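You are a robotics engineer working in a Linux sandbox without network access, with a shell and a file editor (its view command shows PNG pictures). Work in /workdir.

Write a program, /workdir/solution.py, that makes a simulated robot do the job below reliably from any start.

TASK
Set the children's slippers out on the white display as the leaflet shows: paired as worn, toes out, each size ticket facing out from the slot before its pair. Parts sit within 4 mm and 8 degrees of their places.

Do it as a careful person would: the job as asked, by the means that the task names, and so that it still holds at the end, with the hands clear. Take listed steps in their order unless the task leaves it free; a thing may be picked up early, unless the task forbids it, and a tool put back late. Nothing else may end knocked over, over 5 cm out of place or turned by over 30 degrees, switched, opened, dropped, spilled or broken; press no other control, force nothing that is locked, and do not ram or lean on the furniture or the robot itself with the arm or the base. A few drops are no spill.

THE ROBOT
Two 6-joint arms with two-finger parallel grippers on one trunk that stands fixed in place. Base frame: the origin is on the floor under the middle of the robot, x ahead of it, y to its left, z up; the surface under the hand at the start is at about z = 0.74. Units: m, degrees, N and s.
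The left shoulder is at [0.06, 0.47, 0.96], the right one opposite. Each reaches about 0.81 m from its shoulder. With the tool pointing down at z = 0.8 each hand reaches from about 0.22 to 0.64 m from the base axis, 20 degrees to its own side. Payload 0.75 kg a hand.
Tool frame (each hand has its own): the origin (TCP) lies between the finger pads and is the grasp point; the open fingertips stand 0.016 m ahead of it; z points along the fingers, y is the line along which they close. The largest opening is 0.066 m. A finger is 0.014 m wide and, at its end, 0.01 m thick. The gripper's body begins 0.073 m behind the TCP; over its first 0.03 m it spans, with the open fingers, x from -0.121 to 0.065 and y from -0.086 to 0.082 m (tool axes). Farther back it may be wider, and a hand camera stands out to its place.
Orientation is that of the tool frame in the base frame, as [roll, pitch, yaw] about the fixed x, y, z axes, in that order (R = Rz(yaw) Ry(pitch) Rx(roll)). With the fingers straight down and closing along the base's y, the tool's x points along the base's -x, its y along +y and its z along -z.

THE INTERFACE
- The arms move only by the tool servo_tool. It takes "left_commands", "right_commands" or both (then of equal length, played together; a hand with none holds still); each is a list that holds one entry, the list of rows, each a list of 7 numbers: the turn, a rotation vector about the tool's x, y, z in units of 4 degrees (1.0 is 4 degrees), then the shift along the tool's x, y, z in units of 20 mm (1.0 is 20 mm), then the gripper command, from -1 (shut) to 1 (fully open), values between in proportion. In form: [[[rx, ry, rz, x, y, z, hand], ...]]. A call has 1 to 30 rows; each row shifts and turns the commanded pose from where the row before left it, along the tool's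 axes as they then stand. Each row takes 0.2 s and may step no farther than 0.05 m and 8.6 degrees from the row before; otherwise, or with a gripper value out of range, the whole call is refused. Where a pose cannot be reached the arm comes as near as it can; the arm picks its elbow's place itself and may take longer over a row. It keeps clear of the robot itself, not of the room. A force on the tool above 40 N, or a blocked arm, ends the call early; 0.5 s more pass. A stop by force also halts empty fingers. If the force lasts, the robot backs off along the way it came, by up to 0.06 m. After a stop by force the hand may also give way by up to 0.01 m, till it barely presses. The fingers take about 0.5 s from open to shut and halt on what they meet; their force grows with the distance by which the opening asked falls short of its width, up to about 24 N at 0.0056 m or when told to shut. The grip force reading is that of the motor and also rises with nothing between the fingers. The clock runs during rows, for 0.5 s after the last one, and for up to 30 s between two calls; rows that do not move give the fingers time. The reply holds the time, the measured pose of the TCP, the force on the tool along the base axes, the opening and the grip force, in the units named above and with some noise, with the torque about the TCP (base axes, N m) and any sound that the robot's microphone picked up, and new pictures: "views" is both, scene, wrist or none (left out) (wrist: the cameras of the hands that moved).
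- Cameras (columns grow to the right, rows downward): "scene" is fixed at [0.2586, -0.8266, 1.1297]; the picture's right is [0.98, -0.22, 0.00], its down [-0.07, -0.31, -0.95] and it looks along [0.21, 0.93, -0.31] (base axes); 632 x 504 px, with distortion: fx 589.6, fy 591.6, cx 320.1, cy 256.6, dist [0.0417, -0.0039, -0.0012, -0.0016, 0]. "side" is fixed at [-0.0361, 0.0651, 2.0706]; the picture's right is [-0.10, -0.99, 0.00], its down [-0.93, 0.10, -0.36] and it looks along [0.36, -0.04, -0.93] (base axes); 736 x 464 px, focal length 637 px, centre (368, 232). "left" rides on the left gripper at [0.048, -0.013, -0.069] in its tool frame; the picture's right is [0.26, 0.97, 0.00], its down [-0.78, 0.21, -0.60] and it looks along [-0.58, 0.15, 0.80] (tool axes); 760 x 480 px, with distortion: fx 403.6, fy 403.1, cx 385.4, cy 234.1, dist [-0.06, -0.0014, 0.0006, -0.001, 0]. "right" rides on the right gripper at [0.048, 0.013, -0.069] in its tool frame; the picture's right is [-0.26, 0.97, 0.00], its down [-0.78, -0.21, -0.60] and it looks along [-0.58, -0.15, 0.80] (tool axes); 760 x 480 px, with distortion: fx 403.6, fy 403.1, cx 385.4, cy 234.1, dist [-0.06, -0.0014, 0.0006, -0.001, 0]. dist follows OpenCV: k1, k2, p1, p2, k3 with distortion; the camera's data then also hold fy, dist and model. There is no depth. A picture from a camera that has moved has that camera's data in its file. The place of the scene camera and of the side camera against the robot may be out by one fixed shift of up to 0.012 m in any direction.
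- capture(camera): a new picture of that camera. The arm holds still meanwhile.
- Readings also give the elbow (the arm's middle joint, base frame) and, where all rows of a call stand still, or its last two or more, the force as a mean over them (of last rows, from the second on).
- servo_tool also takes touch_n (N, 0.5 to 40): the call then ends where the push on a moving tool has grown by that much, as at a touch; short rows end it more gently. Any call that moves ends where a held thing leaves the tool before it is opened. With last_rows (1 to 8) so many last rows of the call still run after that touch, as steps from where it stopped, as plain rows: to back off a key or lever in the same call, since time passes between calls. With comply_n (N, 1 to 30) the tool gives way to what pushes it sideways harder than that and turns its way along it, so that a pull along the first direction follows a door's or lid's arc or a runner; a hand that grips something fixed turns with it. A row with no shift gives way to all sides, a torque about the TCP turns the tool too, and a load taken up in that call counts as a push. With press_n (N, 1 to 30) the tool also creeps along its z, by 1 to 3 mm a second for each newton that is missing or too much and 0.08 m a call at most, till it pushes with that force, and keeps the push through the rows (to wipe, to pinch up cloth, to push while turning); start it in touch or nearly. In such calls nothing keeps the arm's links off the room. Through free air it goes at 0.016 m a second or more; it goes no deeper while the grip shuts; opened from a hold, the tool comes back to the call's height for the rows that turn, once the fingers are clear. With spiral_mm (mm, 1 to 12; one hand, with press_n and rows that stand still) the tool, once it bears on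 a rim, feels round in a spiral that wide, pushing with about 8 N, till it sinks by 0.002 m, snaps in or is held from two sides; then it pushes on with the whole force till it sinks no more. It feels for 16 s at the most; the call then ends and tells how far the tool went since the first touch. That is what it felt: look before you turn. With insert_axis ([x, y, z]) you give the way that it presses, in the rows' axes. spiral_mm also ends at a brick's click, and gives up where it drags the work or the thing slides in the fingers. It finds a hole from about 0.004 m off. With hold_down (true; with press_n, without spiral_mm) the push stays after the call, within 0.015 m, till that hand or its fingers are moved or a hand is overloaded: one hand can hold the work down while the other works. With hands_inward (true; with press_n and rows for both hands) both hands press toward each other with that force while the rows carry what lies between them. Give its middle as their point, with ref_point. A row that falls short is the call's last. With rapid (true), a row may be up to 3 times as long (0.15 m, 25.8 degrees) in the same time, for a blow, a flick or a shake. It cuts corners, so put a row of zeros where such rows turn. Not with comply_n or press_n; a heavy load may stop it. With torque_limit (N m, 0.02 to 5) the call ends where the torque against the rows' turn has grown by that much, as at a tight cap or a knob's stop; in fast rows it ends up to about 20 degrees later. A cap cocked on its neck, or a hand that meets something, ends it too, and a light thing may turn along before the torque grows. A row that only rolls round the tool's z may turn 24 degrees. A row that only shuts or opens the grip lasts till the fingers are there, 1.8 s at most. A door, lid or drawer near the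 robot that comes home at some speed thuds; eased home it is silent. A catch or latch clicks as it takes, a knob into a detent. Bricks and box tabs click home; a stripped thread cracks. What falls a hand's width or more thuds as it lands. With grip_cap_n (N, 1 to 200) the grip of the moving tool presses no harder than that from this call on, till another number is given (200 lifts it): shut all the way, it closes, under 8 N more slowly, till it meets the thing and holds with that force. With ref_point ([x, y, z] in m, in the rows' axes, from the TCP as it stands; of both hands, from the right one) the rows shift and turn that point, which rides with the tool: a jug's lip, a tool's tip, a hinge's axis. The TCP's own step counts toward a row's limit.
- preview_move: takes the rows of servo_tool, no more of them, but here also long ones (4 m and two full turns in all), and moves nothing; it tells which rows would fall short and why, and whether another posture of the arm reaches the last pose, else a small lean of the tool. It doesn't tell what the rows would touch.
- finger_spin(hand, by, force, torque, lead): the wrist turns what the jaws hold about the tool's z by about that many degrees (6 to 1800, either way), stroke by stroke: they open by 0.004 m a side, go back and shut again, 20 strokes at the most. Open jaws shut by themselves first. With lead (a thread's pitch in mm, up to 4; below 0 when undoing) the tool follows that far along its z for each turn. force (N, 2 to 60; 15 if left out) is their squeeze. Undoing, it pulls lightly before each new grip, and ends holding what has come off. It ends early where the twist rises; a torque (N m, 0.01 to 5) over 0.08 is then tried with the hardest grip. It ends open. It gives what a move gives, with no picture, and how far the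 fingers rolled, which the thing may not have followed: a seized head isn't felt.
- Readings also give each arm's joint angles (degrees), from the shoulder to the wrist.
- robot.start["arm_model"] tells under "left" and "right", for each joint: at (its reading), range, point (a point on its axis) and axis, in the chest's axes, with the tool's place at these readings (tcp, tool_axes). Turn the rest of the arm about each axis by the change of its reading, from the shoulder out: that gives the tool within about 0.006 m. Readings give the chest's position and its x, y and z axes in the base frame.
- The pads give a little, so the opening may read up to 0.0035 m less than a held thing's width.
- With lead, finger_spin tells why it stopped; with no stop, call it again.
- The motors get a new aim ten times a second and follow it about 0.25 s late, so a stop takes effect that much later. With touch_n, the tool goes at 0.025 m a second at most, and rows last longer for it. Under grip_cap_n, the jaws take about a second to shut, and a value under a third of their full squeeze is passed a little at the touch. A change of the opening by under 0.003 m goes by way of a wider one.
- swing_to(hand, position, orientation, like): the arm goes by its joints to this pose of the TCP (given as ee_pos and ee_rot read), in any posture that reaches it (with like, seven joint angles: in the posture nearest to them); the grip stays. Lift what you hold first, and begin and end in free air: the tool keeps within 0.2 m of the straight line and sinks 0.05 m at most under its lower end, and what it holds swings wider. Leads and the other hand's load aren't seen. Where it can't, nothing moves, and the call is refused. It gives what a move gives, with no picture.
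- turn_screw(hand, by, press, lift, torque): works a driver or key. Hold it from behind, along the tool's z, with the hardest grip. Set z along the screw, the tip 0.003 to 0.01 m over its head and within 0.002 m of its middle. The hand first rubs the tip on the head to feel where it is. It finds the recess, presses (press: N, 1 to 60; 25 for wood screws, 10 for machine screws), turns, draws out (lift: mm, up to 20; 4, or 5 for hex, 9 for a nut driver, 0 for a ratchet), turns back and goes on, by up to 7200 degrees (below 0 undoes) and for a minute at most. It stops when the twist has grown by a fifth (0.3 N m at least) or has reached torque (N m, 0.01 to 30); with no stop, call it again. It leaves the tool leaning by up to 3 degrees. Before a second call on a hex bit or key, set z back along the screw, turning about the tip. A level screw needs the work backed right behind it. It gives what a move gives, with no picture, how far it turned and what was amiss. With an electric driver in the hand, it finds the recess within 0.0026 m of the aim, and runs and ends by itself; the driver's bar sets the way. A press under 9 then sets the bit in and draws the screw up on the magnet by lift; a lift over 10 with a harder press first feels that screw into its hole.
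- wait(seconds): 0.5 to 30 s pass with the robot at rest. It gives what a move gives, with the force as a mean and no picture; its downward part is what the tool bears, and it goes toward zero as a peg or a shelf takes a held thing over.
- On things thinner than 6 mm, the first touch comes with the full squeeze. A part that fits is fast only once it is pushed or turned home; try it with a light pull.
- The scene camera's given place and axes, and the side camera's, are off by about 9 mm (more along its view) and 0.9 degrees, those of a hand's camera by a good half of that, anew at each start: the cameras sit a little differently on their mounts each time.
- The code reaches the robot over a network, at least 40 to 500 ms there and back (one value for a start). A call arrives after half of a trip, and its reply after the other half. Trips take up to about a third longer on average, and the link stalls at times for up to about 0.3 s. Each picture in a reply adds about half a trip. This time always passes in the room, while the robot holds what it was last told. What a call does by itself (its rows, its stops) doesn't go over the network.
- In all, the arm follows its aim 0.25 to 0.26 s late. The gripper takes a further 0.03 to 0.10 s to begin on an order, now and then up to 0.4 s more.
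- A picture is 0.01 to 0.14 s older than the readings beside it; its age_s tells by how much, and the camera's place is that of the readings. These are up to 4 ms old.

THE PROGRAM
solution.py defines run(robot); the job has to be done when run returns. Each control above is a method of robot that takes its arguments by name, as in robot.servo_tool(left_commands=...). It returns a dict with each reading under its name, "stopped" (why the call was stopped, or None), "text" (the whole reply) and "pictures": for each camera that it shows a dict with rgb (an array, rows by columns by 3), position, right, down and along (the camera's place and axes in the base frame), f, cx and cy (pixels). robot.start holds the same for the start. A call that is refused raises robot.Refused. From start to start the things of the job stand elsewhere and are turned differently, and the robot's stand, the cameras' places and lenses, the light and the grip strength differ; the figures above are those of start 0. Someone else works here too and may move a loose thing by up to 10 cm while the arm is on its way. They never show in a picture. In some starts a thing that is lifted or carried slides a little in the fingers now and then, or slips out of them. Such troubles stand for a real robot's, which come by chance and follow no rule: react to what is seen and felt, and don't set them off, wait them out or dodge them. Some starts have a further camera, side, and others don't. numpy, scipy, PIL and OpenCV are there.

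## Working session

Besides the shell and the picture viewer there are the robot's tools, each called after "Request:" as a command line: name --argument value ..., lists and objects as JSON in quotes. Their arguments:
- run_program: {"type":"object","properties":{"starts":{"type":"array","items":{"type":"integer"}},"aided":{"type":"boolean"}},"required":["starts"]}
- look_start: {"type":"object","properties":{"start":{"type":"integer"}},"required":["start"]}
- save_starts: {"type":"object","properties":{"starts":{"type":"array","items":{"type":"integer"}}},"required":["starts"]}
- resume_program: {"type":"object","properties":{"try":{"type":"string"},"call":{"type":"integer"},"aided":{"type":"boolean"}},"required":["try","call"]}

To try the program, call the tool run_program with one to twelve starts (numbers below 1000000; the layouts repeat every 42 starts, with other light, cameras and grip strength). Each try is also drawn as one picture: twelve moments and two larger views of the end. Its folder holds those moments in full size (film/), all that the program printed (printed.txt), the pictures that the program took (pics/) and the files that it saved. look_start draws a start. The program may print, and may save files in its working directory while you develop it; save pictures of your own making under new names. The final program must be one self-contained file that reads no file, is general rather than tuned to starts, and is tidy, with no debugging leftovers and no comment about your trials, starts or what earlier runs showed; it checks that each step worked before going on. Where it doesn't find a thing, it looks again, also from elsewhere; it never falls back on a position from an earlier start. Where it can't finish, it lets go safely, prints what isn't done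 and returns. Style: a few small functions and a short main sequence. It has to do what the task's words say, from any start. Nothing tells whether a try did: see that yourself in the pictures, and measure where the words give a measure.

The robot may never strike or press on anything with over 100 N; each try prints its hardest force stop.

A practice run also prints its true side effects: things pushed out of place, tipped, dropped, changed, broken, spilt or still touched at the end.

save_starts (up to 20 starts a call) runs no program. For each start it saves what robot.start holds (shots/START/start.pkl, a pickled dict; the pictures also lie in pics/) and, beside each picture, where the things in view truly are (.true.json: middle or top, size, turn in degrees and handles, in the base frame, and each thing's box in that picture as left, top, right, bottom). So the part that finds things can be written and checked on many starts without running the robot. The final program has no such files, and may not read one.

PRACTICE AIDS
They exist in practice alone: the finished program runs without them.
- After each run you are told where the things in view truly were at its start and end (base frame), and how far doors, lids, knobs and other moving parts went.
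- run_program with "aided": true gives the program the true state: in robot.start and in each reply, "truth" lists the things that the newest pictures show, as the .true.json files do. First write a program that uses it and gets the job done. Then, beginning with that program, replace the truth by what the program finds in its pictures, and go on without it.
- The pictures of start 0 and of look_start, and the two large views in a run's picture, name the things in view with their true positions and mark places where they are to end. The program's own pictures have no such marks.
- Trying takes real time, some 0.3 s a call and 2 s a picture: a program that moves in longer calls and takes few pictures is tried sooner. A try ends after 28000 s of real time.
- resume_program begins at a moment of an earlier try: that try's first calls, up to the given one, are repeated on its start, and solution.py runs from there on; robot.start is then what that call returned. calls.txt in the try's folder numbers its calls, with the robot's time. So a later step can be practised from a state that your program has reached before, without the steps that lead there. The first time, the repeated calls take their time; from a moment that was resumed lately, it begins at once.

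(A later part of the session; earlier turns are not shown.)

```bash
cd /workdir; cat src/g_scene.py
```

```text
# ---------------------------------------------------------------- finding things

SEEN, STRAY_SEEN = 0.6, 0.77  # the least support for a thing that counts as found, and for a ticket outside a slot
GLIMPSED = 0.45  # the same for a thing that is seen in part, between the fingers
MARKED, UNLIKELY = 0.3, 0.06  # the support that a slipper's known markings add, and that a tilt takes away
DAYLIGHT = 0.7  # how much brighter a ticket shows when it lies flat
MARGINS = np.array([2.0, 2.6, 3.0, 3.4]) * MM
PAD = pose([0.004, 0, 0.015])  # where the fingertips hold a ticket, in the tool frame
SLIP = np.r_[0.02, 0.01, 0.02, 20 * DEG, 180 * DEG, 20 * DEG]  # how unlikely each shift and turn is there
JOLT = np.r_[0.007, 0.007, 0.005, np.full(3, 10 * DEG)]


class Scene:
    """Where things are. Slippers go by (kind, foot), tickets by (kind, "ticket")."""

    def __init__(self):
        self.display = self.tray = self.holder = None
        self.things, self.lost = {}, {}  # the poses of the things found, and the last ones of the others
        self.patterns = {}  # what each slipper's upper looked like when it was first found
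        self.checked = set()  # the things seen from close by since they were last moved
        self.doubted = None  # the thing that the last look before a grip did not show
        self.tries, self.searches = Counter(), Counter()  # times set on its place; times sought in vain

    def relief(self, without=(), tray=True):
        clouds = [apply(frame, SKINS[key]) for key, frame in self.things.items() if key not in without]
        fixtures = [(self.display, DISPLAY_TOP), (self.tray, NEIGHBOURS), (self.holder, HOLDER_TOP)]
        fixtures += [(self.tray, TRAY_TOP)] * tray
        return Relief(clouds + [apply(frame, points) for frame, points in fixtures if frame is not None])

    def lose(self, key):
        if key in self.things:
            self.lost[key] = self.things.pop(key)
        self.checked.discard(key)

    def disturb(self, frame):
        """Notes that the things round a pose may have been touched."""
        self.checked = {key for key in self.checked if norm(offset(frame, self.things[key])[:3]) > 0.1}

    def standing(self, place, yaw):
        """The pose of a thing that stands there: on the deck, in the tray or on the table."""
        x, y, _ = apply(inv(self.display), place)
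        if 0 < x < 0.185 and abs(y) < 0.317:
            base, level = self.display, DECK_Z
        else:
            inside = np.all(np.abs(apply(inv(self.tray), place)[:2]) < TRAY_INSIDE)
            base, level = self.tray, TRAY_FLOOR * inside
        return base @ pose([*apply(inv(base), place)[:2], level], turn(2, yaw - heading(base)))

    def is_propped(self, slipper):
        """Whether a slipper in this pose does not stand flat."""
        floor = self.standing((slipper @ SLIPPER_MIDDLE)[:3, 3], 0)
        return bool(slipper[2, 2] < np.cos(3 * DEG) or abs(slipper[2, 3] - floor[2, 3]) > 0.006)

    def is_covered(self, key, frame):
        """Whether another slipper lies on a thing in this pose."""
        above = [apply(other, SKINS[slipper]) for slipper, other in self.things.items() if slipper in SLIPPERS and slipper != key
                 and self.is_propped(other) and offset(frame @ SLIPPER_MIDDLE, other @ SLIPPER_MIDDLE)[2] > 0]
        return Relief(above).clearance(frame, SKINS[key]) < -0.02

    def goal(self, key):
        kind, part = key
        if part == "ticket":
            return self.display @ pose([SLOT_X, BAYS[kind] * MM, SLOT_FLOOR])
        return self.display @ pose([0.093, (BAYS[kind] + 37.5 * FEET[part]) * MM, DECK_Z],
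                                   turn(2, np.pi + FEET[part] * KINDS[kind].skew * DEG))

    def slots(self):
        return [self.holder @ slot for slot in HOLDER_SLOTS] + [self.goal(key) for key in TICKETS]

    def in_slot(self, frame):
        return any(norm(offset(slot @ TICKET_MIDDLE, frame @ TICKET_MIDDLE)[:3]) < 0.005 for slot in self.slots())

    def in_place(self, key):
        """Whether a thing is on its place; a slipper's margin grows with each try, a ticket may rock in its slot."""
        if key not in self.things:
            return False
        error = offset(self.goal(key), self.things[key])
        if key in TICKETS:
            return norm(error[:3]) < 3 * MM and bool(np.all(np.abs(error[3:]) < np.array([4, 9, 6]) * DEG))
        return norm(error[:3]) < MARGINS[min(self.tries[key], len(MARGINS) - 1)] and norm(error[3:]) < 5 * DEG


def name(key):
    return f"{key[0]} ticket" if key in TICKETS else f"{key[1]} {key[0]} slipper"


def nearest(views, place, count):
    """The views that show a place best: steep and from close by."""
    showing = [view for view in views if view.sample(place[None, None])[1].all()]
    return sorted(showing, key=lambda view: norm((view.eye - place) * [2, 2, 1]))[:count]


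def best_fits(shape, starts, views, reaches, relief, spread, count=1):
    fits = [fit(shape, start, views, reaches, relief, spread) for start in starts]
    return sorted(fits, key=lambda found: -found.support)[:count]


def seek(shape, starts, views, relief, spread=STANDING, rounds=0):
    """The best fit from many rough poses; each round tries again round the best so far."""
    chance, scale = np.random.default_rng(0), 0.45 if shape is TICKET else 1
    coarse, fine = scale * np.array([12, 6]), scale * np.array([8, 5, 3, 2])
    best = best_fits(shape, starts, views[:2], coarse, relief, spread, 3)
    best = best_fits(shape, [found.frame for found in best], views, fine, relief, spread, 3)
    for _ in range(rounds):
        starts = [moved(found.frame, chance.normal(size=6) * np.minimum(scale * JOLT, spread))
                  for found in best for _ in range(4)]
        best = sorted(best + best_fits(shape, starts, views, fine, relief, spread, 3), key=lambda found: -found.support)[:3]
    return best[0]


def ticket_near(frame, views, relief):
    """The best fit of a ticket that may have slid and tipped a little from this pose."""
    starts = [frame @ pose([x, 0, z + 0.029], turn(1, tip)) @ pose([0, 0, -0.029])
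              for x, z, tip in grid((-0.005, 0, 0.005), (-0.005, 0, 0.005), (-0.16, 0, 0.16))]
    return seek(TICKET, starts, views, relief, LOOSE, 3)


def ticket_in_hand(view, held, relief):
    """The best fit of a ticket that may have slid a little in the fingers, and swung about them by much."""
    pad, expected = view.tool @ PAD, view.tool @ held

    def rating(found):
        return found.support - np.sum((offset(np.eye(4), inv(pad) @ found.frame @ inv(expected) @ pad) / SLIP) ** 2)

    best = [Fit(expected, 0)]
    for shifts, swings, reaches, count in (((-4, 0, 4), range(-63, 64, 7), (4, 2.5, 1.5), 5),
                                           ([0], (-4, 0, 4), (3, 2, 1.3, 0.9), 2),
                                           ((-1.5, 0, 1.5), (-3, 0, 3), (2, 1.3, 0.9), 1)):
        starts = [pad @ pose([x * MM, 0, z * MM], turn(1, swing * DEG)) @ inv(pad) @ found.frame
                  for found in best for x, z, swing in grid(shifts, shifts, swings)]
        best = sorted((fit(TICKET, start, [view], reaches, relief, LOOSE) for start in starts), key=rating)[-count:]
    return best[0]


def colour_at(views, points):
    samples = [shade[seen] for shade, seen in (view.sample(points[None]) for view in views)]
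    return np.median(np.vstack(samples), axis=0) if sum(map(len, samples)) > 8 else None


def colour_gap(colour, other, lit=0):
    """How unlike two log colours are; the hue counts for more than the light, which may be stronger by lit."""
    light = np.mean(colour - other, axis=-1, keepdims=True)
    return np.abs(light - np.clip(light, 0, lit))[..., 0] + 2.5 * norm(colour - other - light, axis=-1)


def has_colour(views, points, kind, colours, lit=0):
    colour = colour_at(views, points)
    gaps = {} if colour is None else {other: colour_gap(colour - lit, colours[other]) for other in colours}
    return bool(gaps) and min(gaps, key=gaps.get) == kind and gaps[kind] < 0.6


def shows_print(views, frame):
    """Whether the size is printed where it would be on a ticket in this pose; None if no view can tell."""
    samples = [view.sample(apply(frame, TICKET_SIZE)) for view in views if unit(apply(inv(frame), view.eye))[0] < -0.2]
    contrasts = [np.median(np.abs(shade[3:] - shade[:-3]).mean(2)) for shade, seen in samples if seen.all()]
    return bool(max(contrasts) > 0.04) if contrasts else None


def lies_flat(ticket):
    return abs(ticket[2, 0]) > 0.93


def resting_poses(scene, frame):
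    """The poses near this one in which a ticket is seated in a slot or lies flat."""
    middle = frame @ TICKET_MIDDLE
    poses = [slot for slot in scene.slots() if norm(offset(slot @ TICKET_MIDDLE, middle)[:3]) < 0.016]
    if lies_flat(frame):
        floor = scene.standing(middle[:3, 3], np.arctan2(middle[1, 2], middle[0, 2]))
        poses.append(floor @ pose([0, 0, 0.0015], turn(1, np.pi / 2) @ turn(2, np.pi * (middle[2, 0] > 0))) @ inv(TICKET_MIDDLE))
    return poses


def read_ticket(scene, key, found, views, last):
    """A ticket's fit, or one at rest that does nearly as well, turned to agree with its print or else its last pose."""
    ranks = {True: 2, None: 1, False: 0}
    starts = resting_poses(scene, found.frame) + resting_poses(scene, last)
    for at_rest in best_fits(TICKET, starts, views, (2.5, 1.5, 1.1, 0.9), scene.relief([key]), RESTING):
        if at_rest.support > found.support - 0.16:
            found = Fit(at_rest.frame, max(found.support, at_rest.support))
    return found._replace(frame=max((found.frame @ flip for flip in TICKET_FLIPS),
                                    key=lambda frame: (ranks[shows_print(views, frame)], -norm(offset(last, frame)[3:]))))


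def is_there(scene, key, found, views):
    """Whether a fit shows this thing: by its outline and its colour, and by a ticket's print."""
    if key in SLIPPERS:
        upper = apply(found.frame, SLIPPERS[key].points[22:34, 3:11].reshape(-1, 3))
        return found.support > SEEN and has_colour(views, upper, key[0], SLIPPER_COLOURS)
    return (found.support > (SEEN if scene.in_slot(found.frame) else STRAY_SEEN) and shows_print(views, found.frame) is not False
            and has_colour(views, apply(found.frame, TICKET_GROUND), key[0], TICKET_COLOURS, DAYLIGHT * abs(found.frame[2, 0])))


def find_fixture(views, picture, pattern, edges, yaws, candidates=1):
    seeds = search(picture, pattern, yaws * DEG, candidates)
    starts = [seed @ pose(shift * MM) for seed in seeds for shift in grid((-10, 0, 10), (-5, 5), [0])]
    found, = best_fits(edges, starts, views, (8, 5, 3), None, STANDING * [1, 1, 3, 1, 1, 1])
    return fit(edges, found.frame, views, (3, 2, 1.5), None, STANDING * [1, 1, 3, 2, 2, 1])


def disc_mask(view, foot):
    """The pixels that have the colour of this foot's mark."""
    red, green, blue = np.moveaxis(view.shade, 2, 0)
    if foot == "right":
        mask = green - np.maximum(red, blue) > 0.13
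    else:
        mask = 2 * np.minimum(red - green, 1) - np.abs(green - blue) > 0.85
    return cv2.morphologyEx(mask.astype(np.uint8) & view.free, cv2.MORPH_CLOSE, np.ones((7, 7)))


def discs(scene, views, foot):
    """Places where the mark of this foot shows, save in the slippers that are known."""
    places = []
    for view in views:
        _, _, boxes, middles = cv2.connectedComponentsWithStats(disc_mask(view, foot))
        for (_, _, width, height, area), ray in zip(boxes[1:], view.rays(middles)[1:]):
            place = view.on_level(ray[None], 0.77)[0]
            place = view.on_level(ray[None], scene.standing(place, 0)[2, 3] + DISC[2])[0]
            pixel = norm(place - view.eye) / view.lens[0, 0] / MM
            right_size = area * pixel ** 2 > 45 and max(width, height) * pixel < 34
            if right_size and ray[2] < -0.7 and place[0] < scene.display[0, 3] + 0.19:
                places.append((area * pixel ** 2, place))
    known, kept = [apply(frame, DISC) for key, frame in scene.things.items() if key in SLIPPERS], []
    for _, place in sorted(places, key=lambda entry: -entry[0]):
        if all(norm(place - other) > 0.027 for other in known + kept):
            kept.append(place)
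    return kept


def pattern(key, frame, views):
    """The fine markings that the views show on the upper of a slipper in this pose, scaled to a norm of one."""
    total = np.zeros(VAMPS[key].shape)
    for shade, seen in (view.sample(apply(frame, VAMPS[key])) for view in views):
        layers = np.dstack([shade, np.ones_like(seen)]) * seen[..., None]
        fine, coarse = (cv2.GaussianBlur(layers, (0, 0), blur) for blur in (0.8, 4))
        total = total + (fine[..., :3] / (fine[..., 3:] + 1e-3) - coarse[..., :3] / (coarse[..., 3:] + 1e-3)) * seen[..., None]
    return unit(total.ravel())


def likeness(scene, key, frame, views):
    return scene.patterns[key] @ pattern(key, frame, views) if key in scene.patterns else 0


def level_slipper(scene, key, near, views, relief):
    """The best fit of a slipper that stands flat near this pose: by its known markings, and then by its outline."""
    def rating(frame):
        return likeness(scene, key, frame, views)

    near, middle = scene.standing((near @ SLIPPER_MIDDLE)[:3, 3], heading(near)), pose([0.022, 0, 0])
    best = max((near @ pose(shift * MM) for shift in 2.5 * grid(range(-5, 6), range(-4, 5), [0])), key=rating)
    for step in (1.5, 1.5, 1.5, 1, 1, 0.6, 0.6, 0.3):
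        best = max((best @ middle @ pose([x * MM, y * MM, 0], turn(2, 2 * yaw * DEG)) @ inv(middle)
                    for x, y, yaw in step * grid(*[(-1, 0, 1)] * 3)), key=rating)
    start, reaches = (best, (2.5, 1.5)) if rating(best) > SEEN else (near, (7, 4, 2.5, 1.5))
    found = fit(SLIPPERS[key], start, views, reaches, relief)
    return Fit(found.frame, found.support + MARKED * max(rating(found.frame), 0))


def tilted_slipper(scene, key, near, views, relief):
    """The best fit of a slipper however it lies near this pose; its markings tell how it is rolled."""
    found = seek(SLIPPERS[key], [near], views, relief, LOOSE, 2)
    rolled = [found.frame @ SLIPPER_MIDDLE @ pose(axes=turn(0, roll * DEG)) @ inv(SLIPPER_MIDDLE) for roll in range(-18, 19, 3)]
    marks = [likeness(scene, key, frame, views) for frame in rolled]
    if max(marks) > 0.45:
        return Fit(rolled[np.argmax(marks)], found.support + MARKED * max(marks) - UNLIKELY)
    return Fit(found.frame, found.support - UNLIKELY)


def track(scene, key, views):
    """Corrects the place of a thing from new views, and tells whether it was there."""
    frame, relief = scene.things[key], scene.relief([key])
    if key in TICKETS:
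        found = read_ticket(scene, key, ticket_near(frame, views, relief), views, frame)
    else:
        ways = [level_slipper] + [tilted_slipper] * scene.is_propped(frame)
        found = max((way(scene, key, frame, views, relief) for way in ways), key=lambda one: one.support)
    there = is_there(scene, key, found, views)
    if there:
        scene.things[key] = found.frame
    return there


def track_tray(scene, views):
    """Follows the light tray, which creeps when it is touched."""
    starts = [scene.tray @ pose([x * MM, 0, 0]) for x in (0, -5, 5, -10, 10, 15)]
    spread, relief = STANDING * [0.2, 0.1, 0.1, 0.1, 0.1, 0.02], scene.relief(tray=False)
    found, = best_fits(TRAY_EDGES, starts, views, (3, 2, 1.5), relief, spread)
    if found.support > 0.5:
        scene.tray = found.frame


def track_holder(scene, views, guesses=()):
    """Follows the holder, which is dragged when a ticket is drawn, and moves the tickets in it along."""
    starts = [*guesses, *(scene.holder @ pose([x, 0, 0]) for x in (-0.01, 0, 0.01))]
    found = seek(HOLDER_EDGES, starts, nearest(views, starts[0][:3, 3], 4), scene.relief())
    if found.support > SEEN:
        for key in TICKETS:
            inside = inv(scene.holder) @ scene.things.get(key, np.eye(4))
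            if any(norm(offset(slot, inside)[:3]) < 0.008 for slot in HOLDER_SLOTS):
                scene.things[key] = found.frame @ inside
        scene.holder = found.frame


def accept(scene, views, fits):
    """Enters the best of these fits that show their things and lie clear of the others."""
    for found, key in sorted(fits, key=lambda entry: -entry[0].support):
        free = all(norm(offset(found.frame, other)[:3]) > 0.03 for other in scene.things.values())
        near = nearest(views, found.frame[:3, 3] + 0.03 * UP, 5)
        if key not in scene.things and free and is_there(scene, key, found, near):
            scene.things[key] = found.frame
            if key in SLIPPERS:
                scene.patterns.setdefault(key, pattern(key, found.frame, near))


def find_slippers(scene, views):
    """Seeks the slippers that have not been found before by their marks, standing flat."""
    relief = scene.relief()
    for foot in FEET:
        missing, fits = [(kind, foot) for kind in KINDS if (kind, foot) not in scene.patterns], []
        for disc in discs(scene, views, foot) if missing else []:
            starts = [scene.standing(disc - turn(2, yaw) @ DISC, yaw) for yaw in np.arange(0, 360, 15) * DEG]
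            fits += [(seek(SLIPPERS[key], starts, nearest(views, disc, 5), relief), key) for key in missing]
        accept(scene, views, fits)


def find_tickets(scene, views):
    """Seeks the missing tickets in the holder's slots."""
    for start in (scene.holder @ slot for slot in HOLDER_SLOTS):
        near = nearest([view for view in views if apply(inv(start), view.eye)[0] < -0.04], start[:3, 3] + 0.035 * UP, 4)
        found = fit(TICKET, start, near, (4, 2.5, 1.5), scene.relief())
        accept(scene, near, [(found, key) for key in TICKETS])


def colour_maps(views, darkest, lit, tolerance):
    """For each pixel, how well it agrees with a colour in light that is stronger by up to lit."""
    gaps = [colour_gap(view.shade, np.float32(darkest), lit) for view in views]
    return [cv2.GaussianBlur(np.exp(-(gap / tolerance) ** 2), (0, 0), 1.5) * view.free for view, gap in zip(views, gaps)]


def read_maps(views, maps, points):
    """What the views' maps hold at a table of points: the mean over those that show each."""
    total = count = 0
    for view, values in zip(views, maps):
        pixels = view.project(points)
        total = total + cv2.remap(values, pixels, None, cv2.INTER_LINEAR)
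        count = count + cv2.remap(view.free, pixels, None, cv2.INTER_NEAREST)
    return total / (count + 0.5)


def likely_spots(scene, views, maps, height, count, chance):
    """Random points on top of all that is known, most of them where the colour shows at this height above."""
    relief, spots = scene.relief(), grid(MAP_X, MAP_Y, [0])
    spots[:, 2] = relief.tight[relief.cells(spots)]
    odds = read_maps(views, maps, spots.reshape(len(MAP_X), -1, 3) + height * UP)
    odds = cv2.blur(odds, (int(height / MAP_CELL),) * 2).ravel() ** 2
    back, aside, _ = apply(inv(scene.display), spots).T
    within = (spots[:, 0] > 0.28) & (back < np.where(np.abs(aside) < 0.33, 0.2, 0.3))
    odds = odds * np.where(spots[:, 2] > TABLE_Z + 0.04, 0.1, 1) * within + 1e-9
    return chance.choice(spots, count, p=odds / odds.sum()) + chance.normal(size=(count, 3)) * [0.008, 0.008, 0]


def breed(rate, middles, turns, brood, chance):
    """Five unlike poses that rate best after some generations of ever smaller random changes to the best ones."""
    for jolt in (1, 0.8, 0.65, 0.5, 0.35, 0.25, 0):
        axes = turns.as_matrix().transpose(0, 2, 1)
        scores, traits, best = rate(middles, axes, jolt), np.c_[middles / 0.025, 1.2 * axes.reshape(-1, 9)], []
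        for _ in range(16):
            best.append(scores.argmax())
            scores[norm(traits - traits[best[-1]], axis=1) < 1] = -np.inf
        parents = np.repeat(best, brood)
        steps = chance.normal(size=(len(parents), 6)) * jolt * JOLT * (np.arange(len(parents)) % brood > 0)[:, None]
        middles, turns = middles[parents] + steps[:, :3], Rotation.from_rotvec(steps[:, 3:]) * turns[parents]
    return [pose(middles[i * brood], turns[i * brood].as_matrix()) for i in range(5)]


def ticket_guesses(scene, views, kind, count=12000):
    """Rough poses whose outline has the ticket's colour inside and not outside."""
    chance, maps = np.random.default_rng(0), colour_maps(views, TICKET_COLOURS[kind], DAYLIGHT, 0.25)

    def rate(middles, axes, _):
        inside, beside = (read_maps(views, maps, middles[:, None] + points @ axes) for points in (TICKET_PLAIN, TICKET_BESIDE))
        return inside.sum(1) - beside.sum(1)

    spots = likely_spots(scene, views, maps, 0.005, count, chance)
    angles = chance.uniform(-np.pi, np.pi, (count, 3)) * [1, 0.5, 0]
    angles[::2, 1], angles[::3, 2] = np.pi / 2, np.pi / 2
    spots[:, 2] += 0.002 + chance.uniform(0, 0.025, count) * np.cos(angles[:, 1])
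    return [middle @ inv(TICKET_MIDDLE) for middle in breed(rate, spots, Rotation.from_euler("ZYX", angles), 300, chance)]


def slipper_guesses(scene, views, key, count=6000):
    """Rough poses, resting on what is known, that have the slipper's colour inside a clear outline, and its mark."""
    chance, relief = np.random.default_rng(len(views)), scene.relief()
    maps = colour_maps(views, np.subtract(SLIPPER_COLOURS[key[0]], 0.8), 1.0, 0.4)
    marks = [cv2.GaussianBlur(disc_mask(view, key[1]).astype(np.float32), (0, 0), 10) for view in views]
    layers = [np.dstack([cv2.blur(view.shade, (5, 5)), values, view.free]) for view, values in zip(views, maps)]
    skin = chance.choice(np.dstack([SLIPPERS[key].points - SLIPPER_MIDDLE[:3, 3], SLIPPERS[key].normals]).reshape(-1, 6), 240)

    def rate(middles, axes, jolt):
        points, normals = skin[:, :3] @ axes, skin[:, 3:] @ axes
        placed = (points + middles[:, None]).reshape(-1, 3)
        middles[:, 2] += (relief.tight[relief.cells(placed)] - placed[:, 2]).reshape(len(axes), -1).max(1) - 0.002
        total = seen = 0
        for view, layer in zip(views, layers):
            edge = np.argsort(np.abs(normals @ unit(view.eye - middles)[..., None]), axis=1)[:, :40]
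            at, out = np.take_along_axis(points, edge, 1) + middles[:, None], np.take_along_axis(normals, edge, 1)
            inner, outer = (cv2.remap(layer, view.project(at + side * (0.002 + 0.006 * jolt) * out), None, cv2.INTER_NEAREST)
                            for side in (-1, 1))
            contrast = np.minimum(norm(inner[..., :3] - outer[..., :3], axis=2) / 0.35, 1)
            total, seen = total + (inner[..., 3] * outer[..., 4] * contrast).sum(1), seen + (inner * outer)[..., 4].sum(1)
        disc = middles[:, None] + (DISC - SLIPPER_MIDDLE[:3, 3])[None] @ axes
        return total / (seen + 20) + 0.3 * read_maps(views, marks, disc)[:, 0]

    angles = chance.normal(size=(count, 3)) * np.c_[np.full(count, 9), np.full(count, 0.25), chance.choice((0.2, 1.2), count)]
    middles = breed(rate, likely_spots(scene, views, maps, 0.035, count, chance), Rotation.from_euler("ZYX", angles), 90, chance)
    return [middle @ inv(SLIPPER_MIDDLE) for middle in middles]


def find_stray_slipper(scene, views, key):
    """Seeks a slipper by its colour, however it lies."""
    relief, fits = scene.relief(), []
    for guess in slipper_guesses(scene, views, key)[:4]:
        near = nearest(views, (guess @ SLIPPER_MIDDLE)[:3, 3], 5)
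        starts = guess, guess @ pose(axes=turn(2, np.pi))
        fits += [(way(scene, key, start, near, relief), key)
                 for way in (level_slipper, tilted_slipper) for start in starts if near]
    accept(scene, views, fits)


def find_stray_ticket(scene, views, key):
    """Seeks a ticket by its colour, however it lies, and askew in its slot."""
    fits = []
    for guess in ticket_guesses(scene, views, key[0]) + [scene.goal(key), scene.lost.get(key, scene.holder)]:
        near = nearest(views, (guess @ TICKET_MIDDLE)[:3, 3], 5)
        starts = [guess @ TICKET_MIDDLE @ pose(axes=turn(2, half) @ turn(0, quarter)) @ inv(TICKET_MIDDLE)
                  for half, quarter in grid((0, np.pi), (0, np.pi / 2))]
        fits.append((read_ticket(scene, key, seek(TICKET, starts, near, scene.relief(), LOOSE, 2), near, guess), key))
    accept(scene, views, fits)


def find_display(scene, arms, shots):
    views = [develop(shot) for shot in shots]
    found = find_fixture(views, mosaic(views, 0.77), DISPLAY_PATTERN, DISPLAY_EDGES, np.arange(-9, 10, 1.5))
    if found.support < 0.7:
        raise Trouble("the display was not found")
    scene.display = found.frame
    deck = apply(scene.display, grid(np.arange(20, 170, 10), np.arange(-300, 300, 10), [DECK_Z / MM]) * MM)
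    for arm in arms:
        arm.white += colour_at([view for view, shot in zip(views, shots) if shot.arm is arm], deck)


def find_tray(scene, views):
    found = find_fixture(views, mosaic(views, 0.755), TRAY_PATTERN, TRAY_EDGES, np.arange(-30, 31, 1.5))
    if found.support < SEEN:
        raise Trouble("the tray was not found")
    scene.tray = found.frame


def find_holder(views):
    return find_fixture(views, mosaic(views, 0.755), HOLDER_PATTERN, HOLDER_EDGES, np.arange(-90, 90, 6), 4).frame


def find_things(scene, views):
    """Follows the known slippers that these views show well, and seeks all that is missing."""
    missing = [key for key in SLIPPERS if key not in scene.things]
    for key, frame in list(scene.things.items()):
        near = nearest(views, frame[:3, 3] + 0.03 * UP, 5)
        if key in SLIPPERS and len(near) >= 3 and not track(scene, key, near):
            scene.lose(key)
    find_slippers(scene, views)
    for key in sorted(SLIPPERS, key=lambda key: key not in missing):
        if key not in missing and key not in scene.things and scene.is_covered(key, scene.lost[key]):
            scene.things[key] = scene.lost[key]
        if key not in scene.things and any((key[0], foot) in scene.patterns for foot in FEET):
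            find_stray_slipper(scene, views, key)
    if not all(key in scene.things for key in TICKETS):
        track_holder(scene, views)
        track_holder(scene, views, [find_holder(views)])
        find_tickets(scene, views)
    for key in TICKETS:
        if key not in scene.things:
            find_stray_ticket(scene, views, key)
```

```bash
cd /workdir; cat src/i_moves.py src/k_main.py
```

```text
# ---------------------------------------------------------------- moving things

SLOT_SEARCH = [(-0.6, 0), (-1.2, 0), (0, 0), (-0.6, -1), (-0.6, 1), (-1.8, 0), (0.6, 0)] * 2  # mm off the slot's middle


def inspect(scene, arms, key):
    """Looks at a thing from close by and corrects its place."""
    frame, relief = scene.things[key], scene.relief()
    if key in TICKETS:
        views = [look_at(arms, relief, pose((frame @ TICKET_MIDDLE)[:3, 3] - 0.021 * UP), (-1, 0, rise), 0.17) for rise in (3, 1)]
        track_holder(scene, views)
    else:
        views = [look_at(arms, relief, frame)]
        views += [look_at(arms, relief, frame, unlike=views)] if scene.in_place(key) or scene.is_propped(frame) else []
    track_tray(scene, views)
    if not track(scene, key, views):
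        scene.lose(key)
        raise Trouble(f"the {name(key)} is not where it was")
    scene.checked.add(key)


def way_off(scene, frame):
    """The direction in which a ticket comes free: up out of a slot, else away from what it may lean on."""
    if scene.in_slot(frame):
        return UP
    return unit(UP + frame[:3, 0] * np.sign(frame[:3, 0] @ [-0.1, 0, 1]))


def check_unmoved(scene, key, view):
    """A last look from over a thing, which someone may have moved; a doubt that a close look has cleared is not raised again."""
    frame = scene.things[key]
    in_view = view.sample(apply(frame, SKINS[key][::7])[None])[1].mean() > 0.15
    gone = in_view and fit(SHAPES[key], frame, [view], (4, 3, 2), scene.relief([key])).support < GLIMPSED
    scene.doubted = key if gone and scene.doubted != key else None
    if scene.doubted:
        raise Trouble(f"the {name(key)} seems to have been moved")


def take(scene, key, leg):
    """Closes the fingers on a thing."""
    arm, hold = leg.arm, leg.hold
    tool = scene.things[key] @ hold.frame
    arm.opening = min(hold.width + 0.011, FULL_OPENING)
    travel(arm, scene.relief(), backed(tool))
    check_unmoved(scene, key, look(arm))
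    scene.disturb(scene.things[key])
    if not arm.approach(tool, way_out(tool), (32, 15), touch_n=TOUCH):
        raise Trouble(f"the fingers met something at the {name(key)}")
    arm.trim(tool[:3, 1:2].T if key in SLIPPERS else np.eye(3)[:2], 0.001)
    if key in TICKETS and lies_flat(scene.things[key]):
        arm.follow(between(arm.goal, moved(arm.goal, -0.007 * way_out(tool)), 0.003), touch_n=9)
    width = arm.grip(0, grip_cap_n=20)
    arm.load, arm.held = key, inv(hold.frame @ pose(apply(inv(tool), arm.tool[:3, 3]) * [1, 0, 1]))
    if abs(width - hold.width) > 0.008:
        raise Trouble(f"the {name(key)} is not well in the fingers")
    if key in TICKETS:
        arm.slide(moved(arm.goal, 0.02 * way_off(scene, scene.things[key])))


def bring_over(scene, arm, place, height):
    """Carries the load to above a place, and gives the direction from which it is to come down."""
    tool = place @ inv(arm.held)
    over = raised(arm, tool, height)
    if over is None:
        raise Trouble(f"the {arm.side} arm does not reach over that place")
    travel(arm, scene.relief([arm.load]), over, [apply(arm.held, SKINS[arm.load][::7])])
    return unit(over[:3, 3] - tool[:3, 3])


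def release(scene, arm, place):
    arm.grip(FULL_OPENING)
    scene.things[arm.load], arm.load = place, None
    scene.disturb(place)
    arm.slide(backed(arm.goal))


def put_slipper(scene, arm, place):
    away = bring_over(scene, arm, place, 0.045)
    arm.approach(moved(place @ inv(arm.held), 0.006 * UP), away, (22, 8))
    arm.trim(np.eye(3)[:2], 0.001)
    arm.follow([moved(arm.goal, -(arm.tool @ arm.held - place)[2, 3] * UP)], touch_n=TOUCH)
    release(scene, arm, scene.standing(place[:3, 3], heading(place)))


def gauge_ticket(scene, arm):
    """Sees how the ticket sits in the fingers and where the tray stands, and gives the ticket's pose."""
    view = look(arm)
    found = ticket_in_hand(view, arm.held, scene.relief([arm.load]))
    if found.support < SEEN:
        raise Trouble(f"the {name(arm.load)} does not show in the fingers")
    arm.held = inv(view.tool) @ found.frame
    view.hide(apply(found.frame, SKINS[arm.load]))
    track_tray(scene, [view])
    return found.frame


def within_reach(arm, places):
    """The first of these places to which the arm can bring a ticket as it now sits in the fingers."""
    for place in places:
        if arm.reaches(place @ inv(arm.held), arm.goal):
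            return place
    raise Trouble(f"the {name(arm.load)} has turned too far in the fingers")


def over_tray(scene, frame, x):
    """A pose turned like this one and abreast of it, low over the tray."""
    y = np.clip(apply(inv(scene.tray), frame[:3, 3])[1], -0.33, 0.33)
    return pose(apply(scene.tray, [x, y, 0.06]), frame[:3, :3])


def go_along_tray(scene, arm, place):
    """Carries a ticket low over the empty tray instead of over the slippers."""
    for end in (pose((arm.goal @ arm.held)[:3, 3], place[:3, :3]), place):
        if arm.reaches(over_tray(scene, end, 0.04) @ inv(arm.held)):
            bring_over(scene, arm, over_tray(scene, end, 0.04), 0)


def rest_ticket(scene, arm, place):
    """Stands or lays the ticket in the tray; comes again if it has turned in the fingers on the way down."""
    in_tray = inv(scene.tray) @ place
    bring_over(scene, arm, moved(place, np.array([-0.005, 0, 0])), 0.045)
    gauge_ticket(scene, arm)
    for _ in range(3):
        place = within_reach(arm, [scene.tray @ pose([0, y * SIDES[arm.side], 0]) @ in_tray for y in np.arange(0, 0.11, 0.02)])
        arm.approach(moved(place @ inv(arm.held), 0.004 * UP), unit(np.array([-0.2, 0, 1])), (22, 8))
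        arm.trim(np.eye(3)[:1], 0.0007, arm.held[:3, 3])
        arm.follow([moved(arm.goal, -((arm.tool @ arm.held - place)[2, 3] + 0.001) * UP)], touch_n=TOUCH)
        if lies_flat(place) or abs(offset(place, gauge_ticket(scene, arm))[4]) < 5 * DEG:
            break
    release(scene, arm, place)


def slot_ticket(scene, arm, place):
    """Lowers the ticket into its slot; where it comes to bear on the rim, tries again a little aside."""
    mouth = moved(place, (SLOT_TOP - SLOT_FLOOR) * UP)
    bring_over(scene, arm, mouth, 0.035)
    gauge_ticket(scene, arm)
    for x, y in SLOT_SEARCH:
        within_reach(arm, [place])
        arm.approach(mouth @ pose(np.array([x, y, 4]) * MM) @ inv(arm.held), UP, (18, 8))
        arm.trim(np.eye(3)[:2], 0.0007, arm.held[:3, 3])
        arm.follow(between(arm.goal, moved(arm.goal, -0.015 * UP), 0.004), touch_n=9)
        foot = apply(inv(mouth), gauge_ticket(scene, arm)[:3, 3])
        if norm(foot[:2]) < 0.0045 and foot[2] < -0.003:
            arm.follow([moved(arm.goal, -(0.012 + foot[2]) * UP)], touch_n=TOUCH)
            return release(scene, arm, place)
    raise Trouble(f"the {name(arm.load)} does not go into its slot")


def carry(scene, key, leg):
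    take(scene, key, leg)
    final = norm(offset(leg.place, scene.goal(key))) < 1e-6
    scene.tries[key] += final
    if key in TICKETS:
        go_along_tray(scene, leg.arm, leg.place)
    (put_slipper if key in SLIPPERS else slot_ticket if final else rest_ticket)(scene, leg.arm, leg.place)


def set_down(scene, arm):
    """Lowers what the fingers hold until it touches, a ticket if possible into the tray."""
    if arm.load in TICKETS:
        with contextlib.suppress(Trouble):
            bring_over(scene, arm, over_tray(scene, arm.goal @ arm.held, 0), 0)
    points = np.vstack([apply(arm.held, SKINS[arm.load]), gripper_points(arm.read("grip_width"))])
    drop = max(scene.relief([arm.load]).clearance(arm.tool, points), 0)
    arm.follow(between(arm.goal, moved(arm.goal, -drop * UP), 0.008), touch_n=TOUCH)


def let_go(scene, arm):
    """Sets down what the fingers still hold, and takes the hand clear."""
    if arm.load is not None:
        holding = arm.grip(0) > 0.02
        if holding:
            set_down(scene, arm)
        arm.grip(arm.read("grip_width") + 0.012)
        back = offset(arm.tool @ arm.held, scene.things[arm.load])[:3] * (not holding)  # a fall is noticed late
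        scene.things[arm.load] = moved(arm.tool @ arm.held, unit(back) * min(norm(back), 0.06))
        scene.lose(arm.load)
        arm.load = None
    if scene.relief().clearance(arm.tool, gripper_points(arm.opening), wide=True) < 0.07:
        clear = backed(arm.goal) if arm.reaches(backed(arm.goal), arm.goal) else raised(arm, arm.goal, 0.07)
        arm.follow(between(arm.goal, arm.goal if clear is None else clear, 0.012))


def clear_hands(scene, arms):
    for arm in arms:
        with contextlib.suppress(Trouble, arm.robot.Refused):
            let_go(scene, arm)


# ---------------------------------------------------------------- the job

STEPS = [[(kind, foot) for kind in pair for foot in FEET] for pair in (("pink", "purple"), ("black", "grey"))] + [TICKETS]
WORK_AREA = np.array([[0.32, -0.46, TABLE_Z], [0.66, 0.46, TABLE_Z]])


def read_survey(scene, arms, shots):
    """Calibrates the arms on these shots, and finds what is on the table."""
    if calibrate(arms, shots) > 0.003:
        raise Trouble("the pictures do not agree")
    find_display(scene, arms, shots)
    views = [develop(shot) for shot in shots]
    find_tray(scene, views)
    scene.holder = find_holder(views)
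    find_things(scene, views)


def get_bearings(scene, arms):
    """Surveys the table; if that does not show enough, once more from other places."""
    shots = []
    for arm in arms:
        park(arm, Relief([CLUTTER]))
    for shift in ((0, 0, 0), (-0.03, -0.02, -0.01)):
        try:
            shots += [shot for arm in arms for shot in survey(arm, shift)]
            return read_survey(scene, arms, shots)
        except Trouble as trouble:
            print(f"Setback: {trouble}.")
    raise Trouble("the table could not be made out")


def look_for(scene, arms, key):
    """Looks for a missing thing: round its last place, then farther out, then all over the table."""
    last, views = scene.lost.get(key, scene.holder if key in TICKETS else scene.tray)[:3, 3], []
    rings = [last + grid((-gap, gap), (-gap, gap), [0])[[0, 2, 3, 1]] for gap in (0.04, 0.11)]
    for spots in rings + [grid((0.38, 0.58), np.linspace(-0.4, 0.4, 6), [TABLE_Z])]:
        for i, spot in enumerate(spots):
            frame = pose(np.clip(spot, *WORK_AREA), turn(2, 0.8 * (i % 4) - 1.2))
            side, distance = ((-1, 0, 1.8), 0.22) if key in TICKETS else (UP, 0.27)
            views.append(look_at(arms, scene.relief(), frame, side, distance))
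        find_things(scene, views)
        if key in scene.things:
            return
    raise Trouble(f"the {name(key)} was not found")


def choose(scene, arms, keys):
    """The thing to move next, with its legs: slippers from the display's middle outward, tickets from the front."""
    plans = []
    for key in sorted(keys, key=lambda key: abs(scene.goal(key)[1, 3]) if key in SLIPPERS else scene.things[key][0, 3]):
        plans.append((*plan(scene, arms, key), key))
        if plans[-1][0] < GRAZING:
            break
    cost, legs, key = min(plans, key=lambda entry: entry[0])
    if not legs:
        for other in keys:  # their poses may have been misjudged: they are sought anew
            scene.lose(other)
        raise Trouble(f"there is no way to bring the {name(key)} to its place")
    for other in in_the_way(scene, arms, key, cost) if key in SLIPPERS and scene.tries[key] > 1 else []:
        aside = plan_aside(scene, arms, other)
        if aside:
            return other, aside
    if cost >= GRAZING and scene.tries[key]:  # a small error is better borne than a neighbour pushed
        scene.tries[key] += len(MARGINS)
    return key, legs


def advance(scene, arms, keys):
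    """Does the next thing that is needed to have these things in place: seeks, checks or moves one."""
    missing = [key for key in SHAPES if key not in scene.things and scene.searches[key] < 2]
    free = [key for key in keys if key in scene.things and not scene.is_covered(key, scene.things[key])]
    unchecked = [key for key in free if scene.in_place(key) and key not in scene.checked]
    astray = [key for key in free if not scene.in_place(key)]
    loose = any(key in TICKETS and not scene.in_slot(scene.things[key]) for key in astray)  # it may hide a slotted one
    if missing:
        scene.searches[missing[0]] += 1
        look_for(scene, arms, missing[0])
        scene.searches[missing[0]] = 0
    elif unchecked and not loose:
        inspect(scene, arms, unchecked[0])
    elif astray:
        key, legs = choose(scene, arms, astray)
        before = scene.things[key]
        inspect(scene, [legs[0].arm], key)
        if not (key in astray and scene.in_place(key)) and norm(offset(before, scene.things[key])[:3]) < 0.005:
            carry(scene, key, legs[0])
    return bool(missing or unchecked or astray)


def set_out(scene, arms, keys):
    """Works until these things have been seen in their places, or too much has gone wrong."""
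    setbacks = 0
    scene.searches.clear()
    for _ in range(70):
        try:
            if setbacks > 10 or not advance(scene, arms, keys):
                return
        except Trouble as trouble:
            print(f"Setback: {trouble}.")
            setbacks += 1
            clear_hands(scene, arms)


def run(robot):
    arms, scene = [Arm(robot, side) for side in SIDES], Scene()
    arms[0].other, arms[1].other = arms[1], arms[0]
    try:
        get_bearings(scene, arms)
        for count in range(len(STEPS)):
            set_out(scene, arms, sum(STEPS[:count + 1], []))
        scene.checked.clear()
        set_out(scene, arms, list(SHAPES))
        for arm in arms:
            park(arm, scene.relief())
    except (Trouble, robot.Refused) as trouble:
        print(f"Giving up: {trouble}.")
        clear_hands(scene, arms)
    undone = [name(key) for key in SHAPES if not scene.in_place(key)]
    print("Not in place: " + ", ".join(undone) if undone else "All slippers and tickets are in place.")
```

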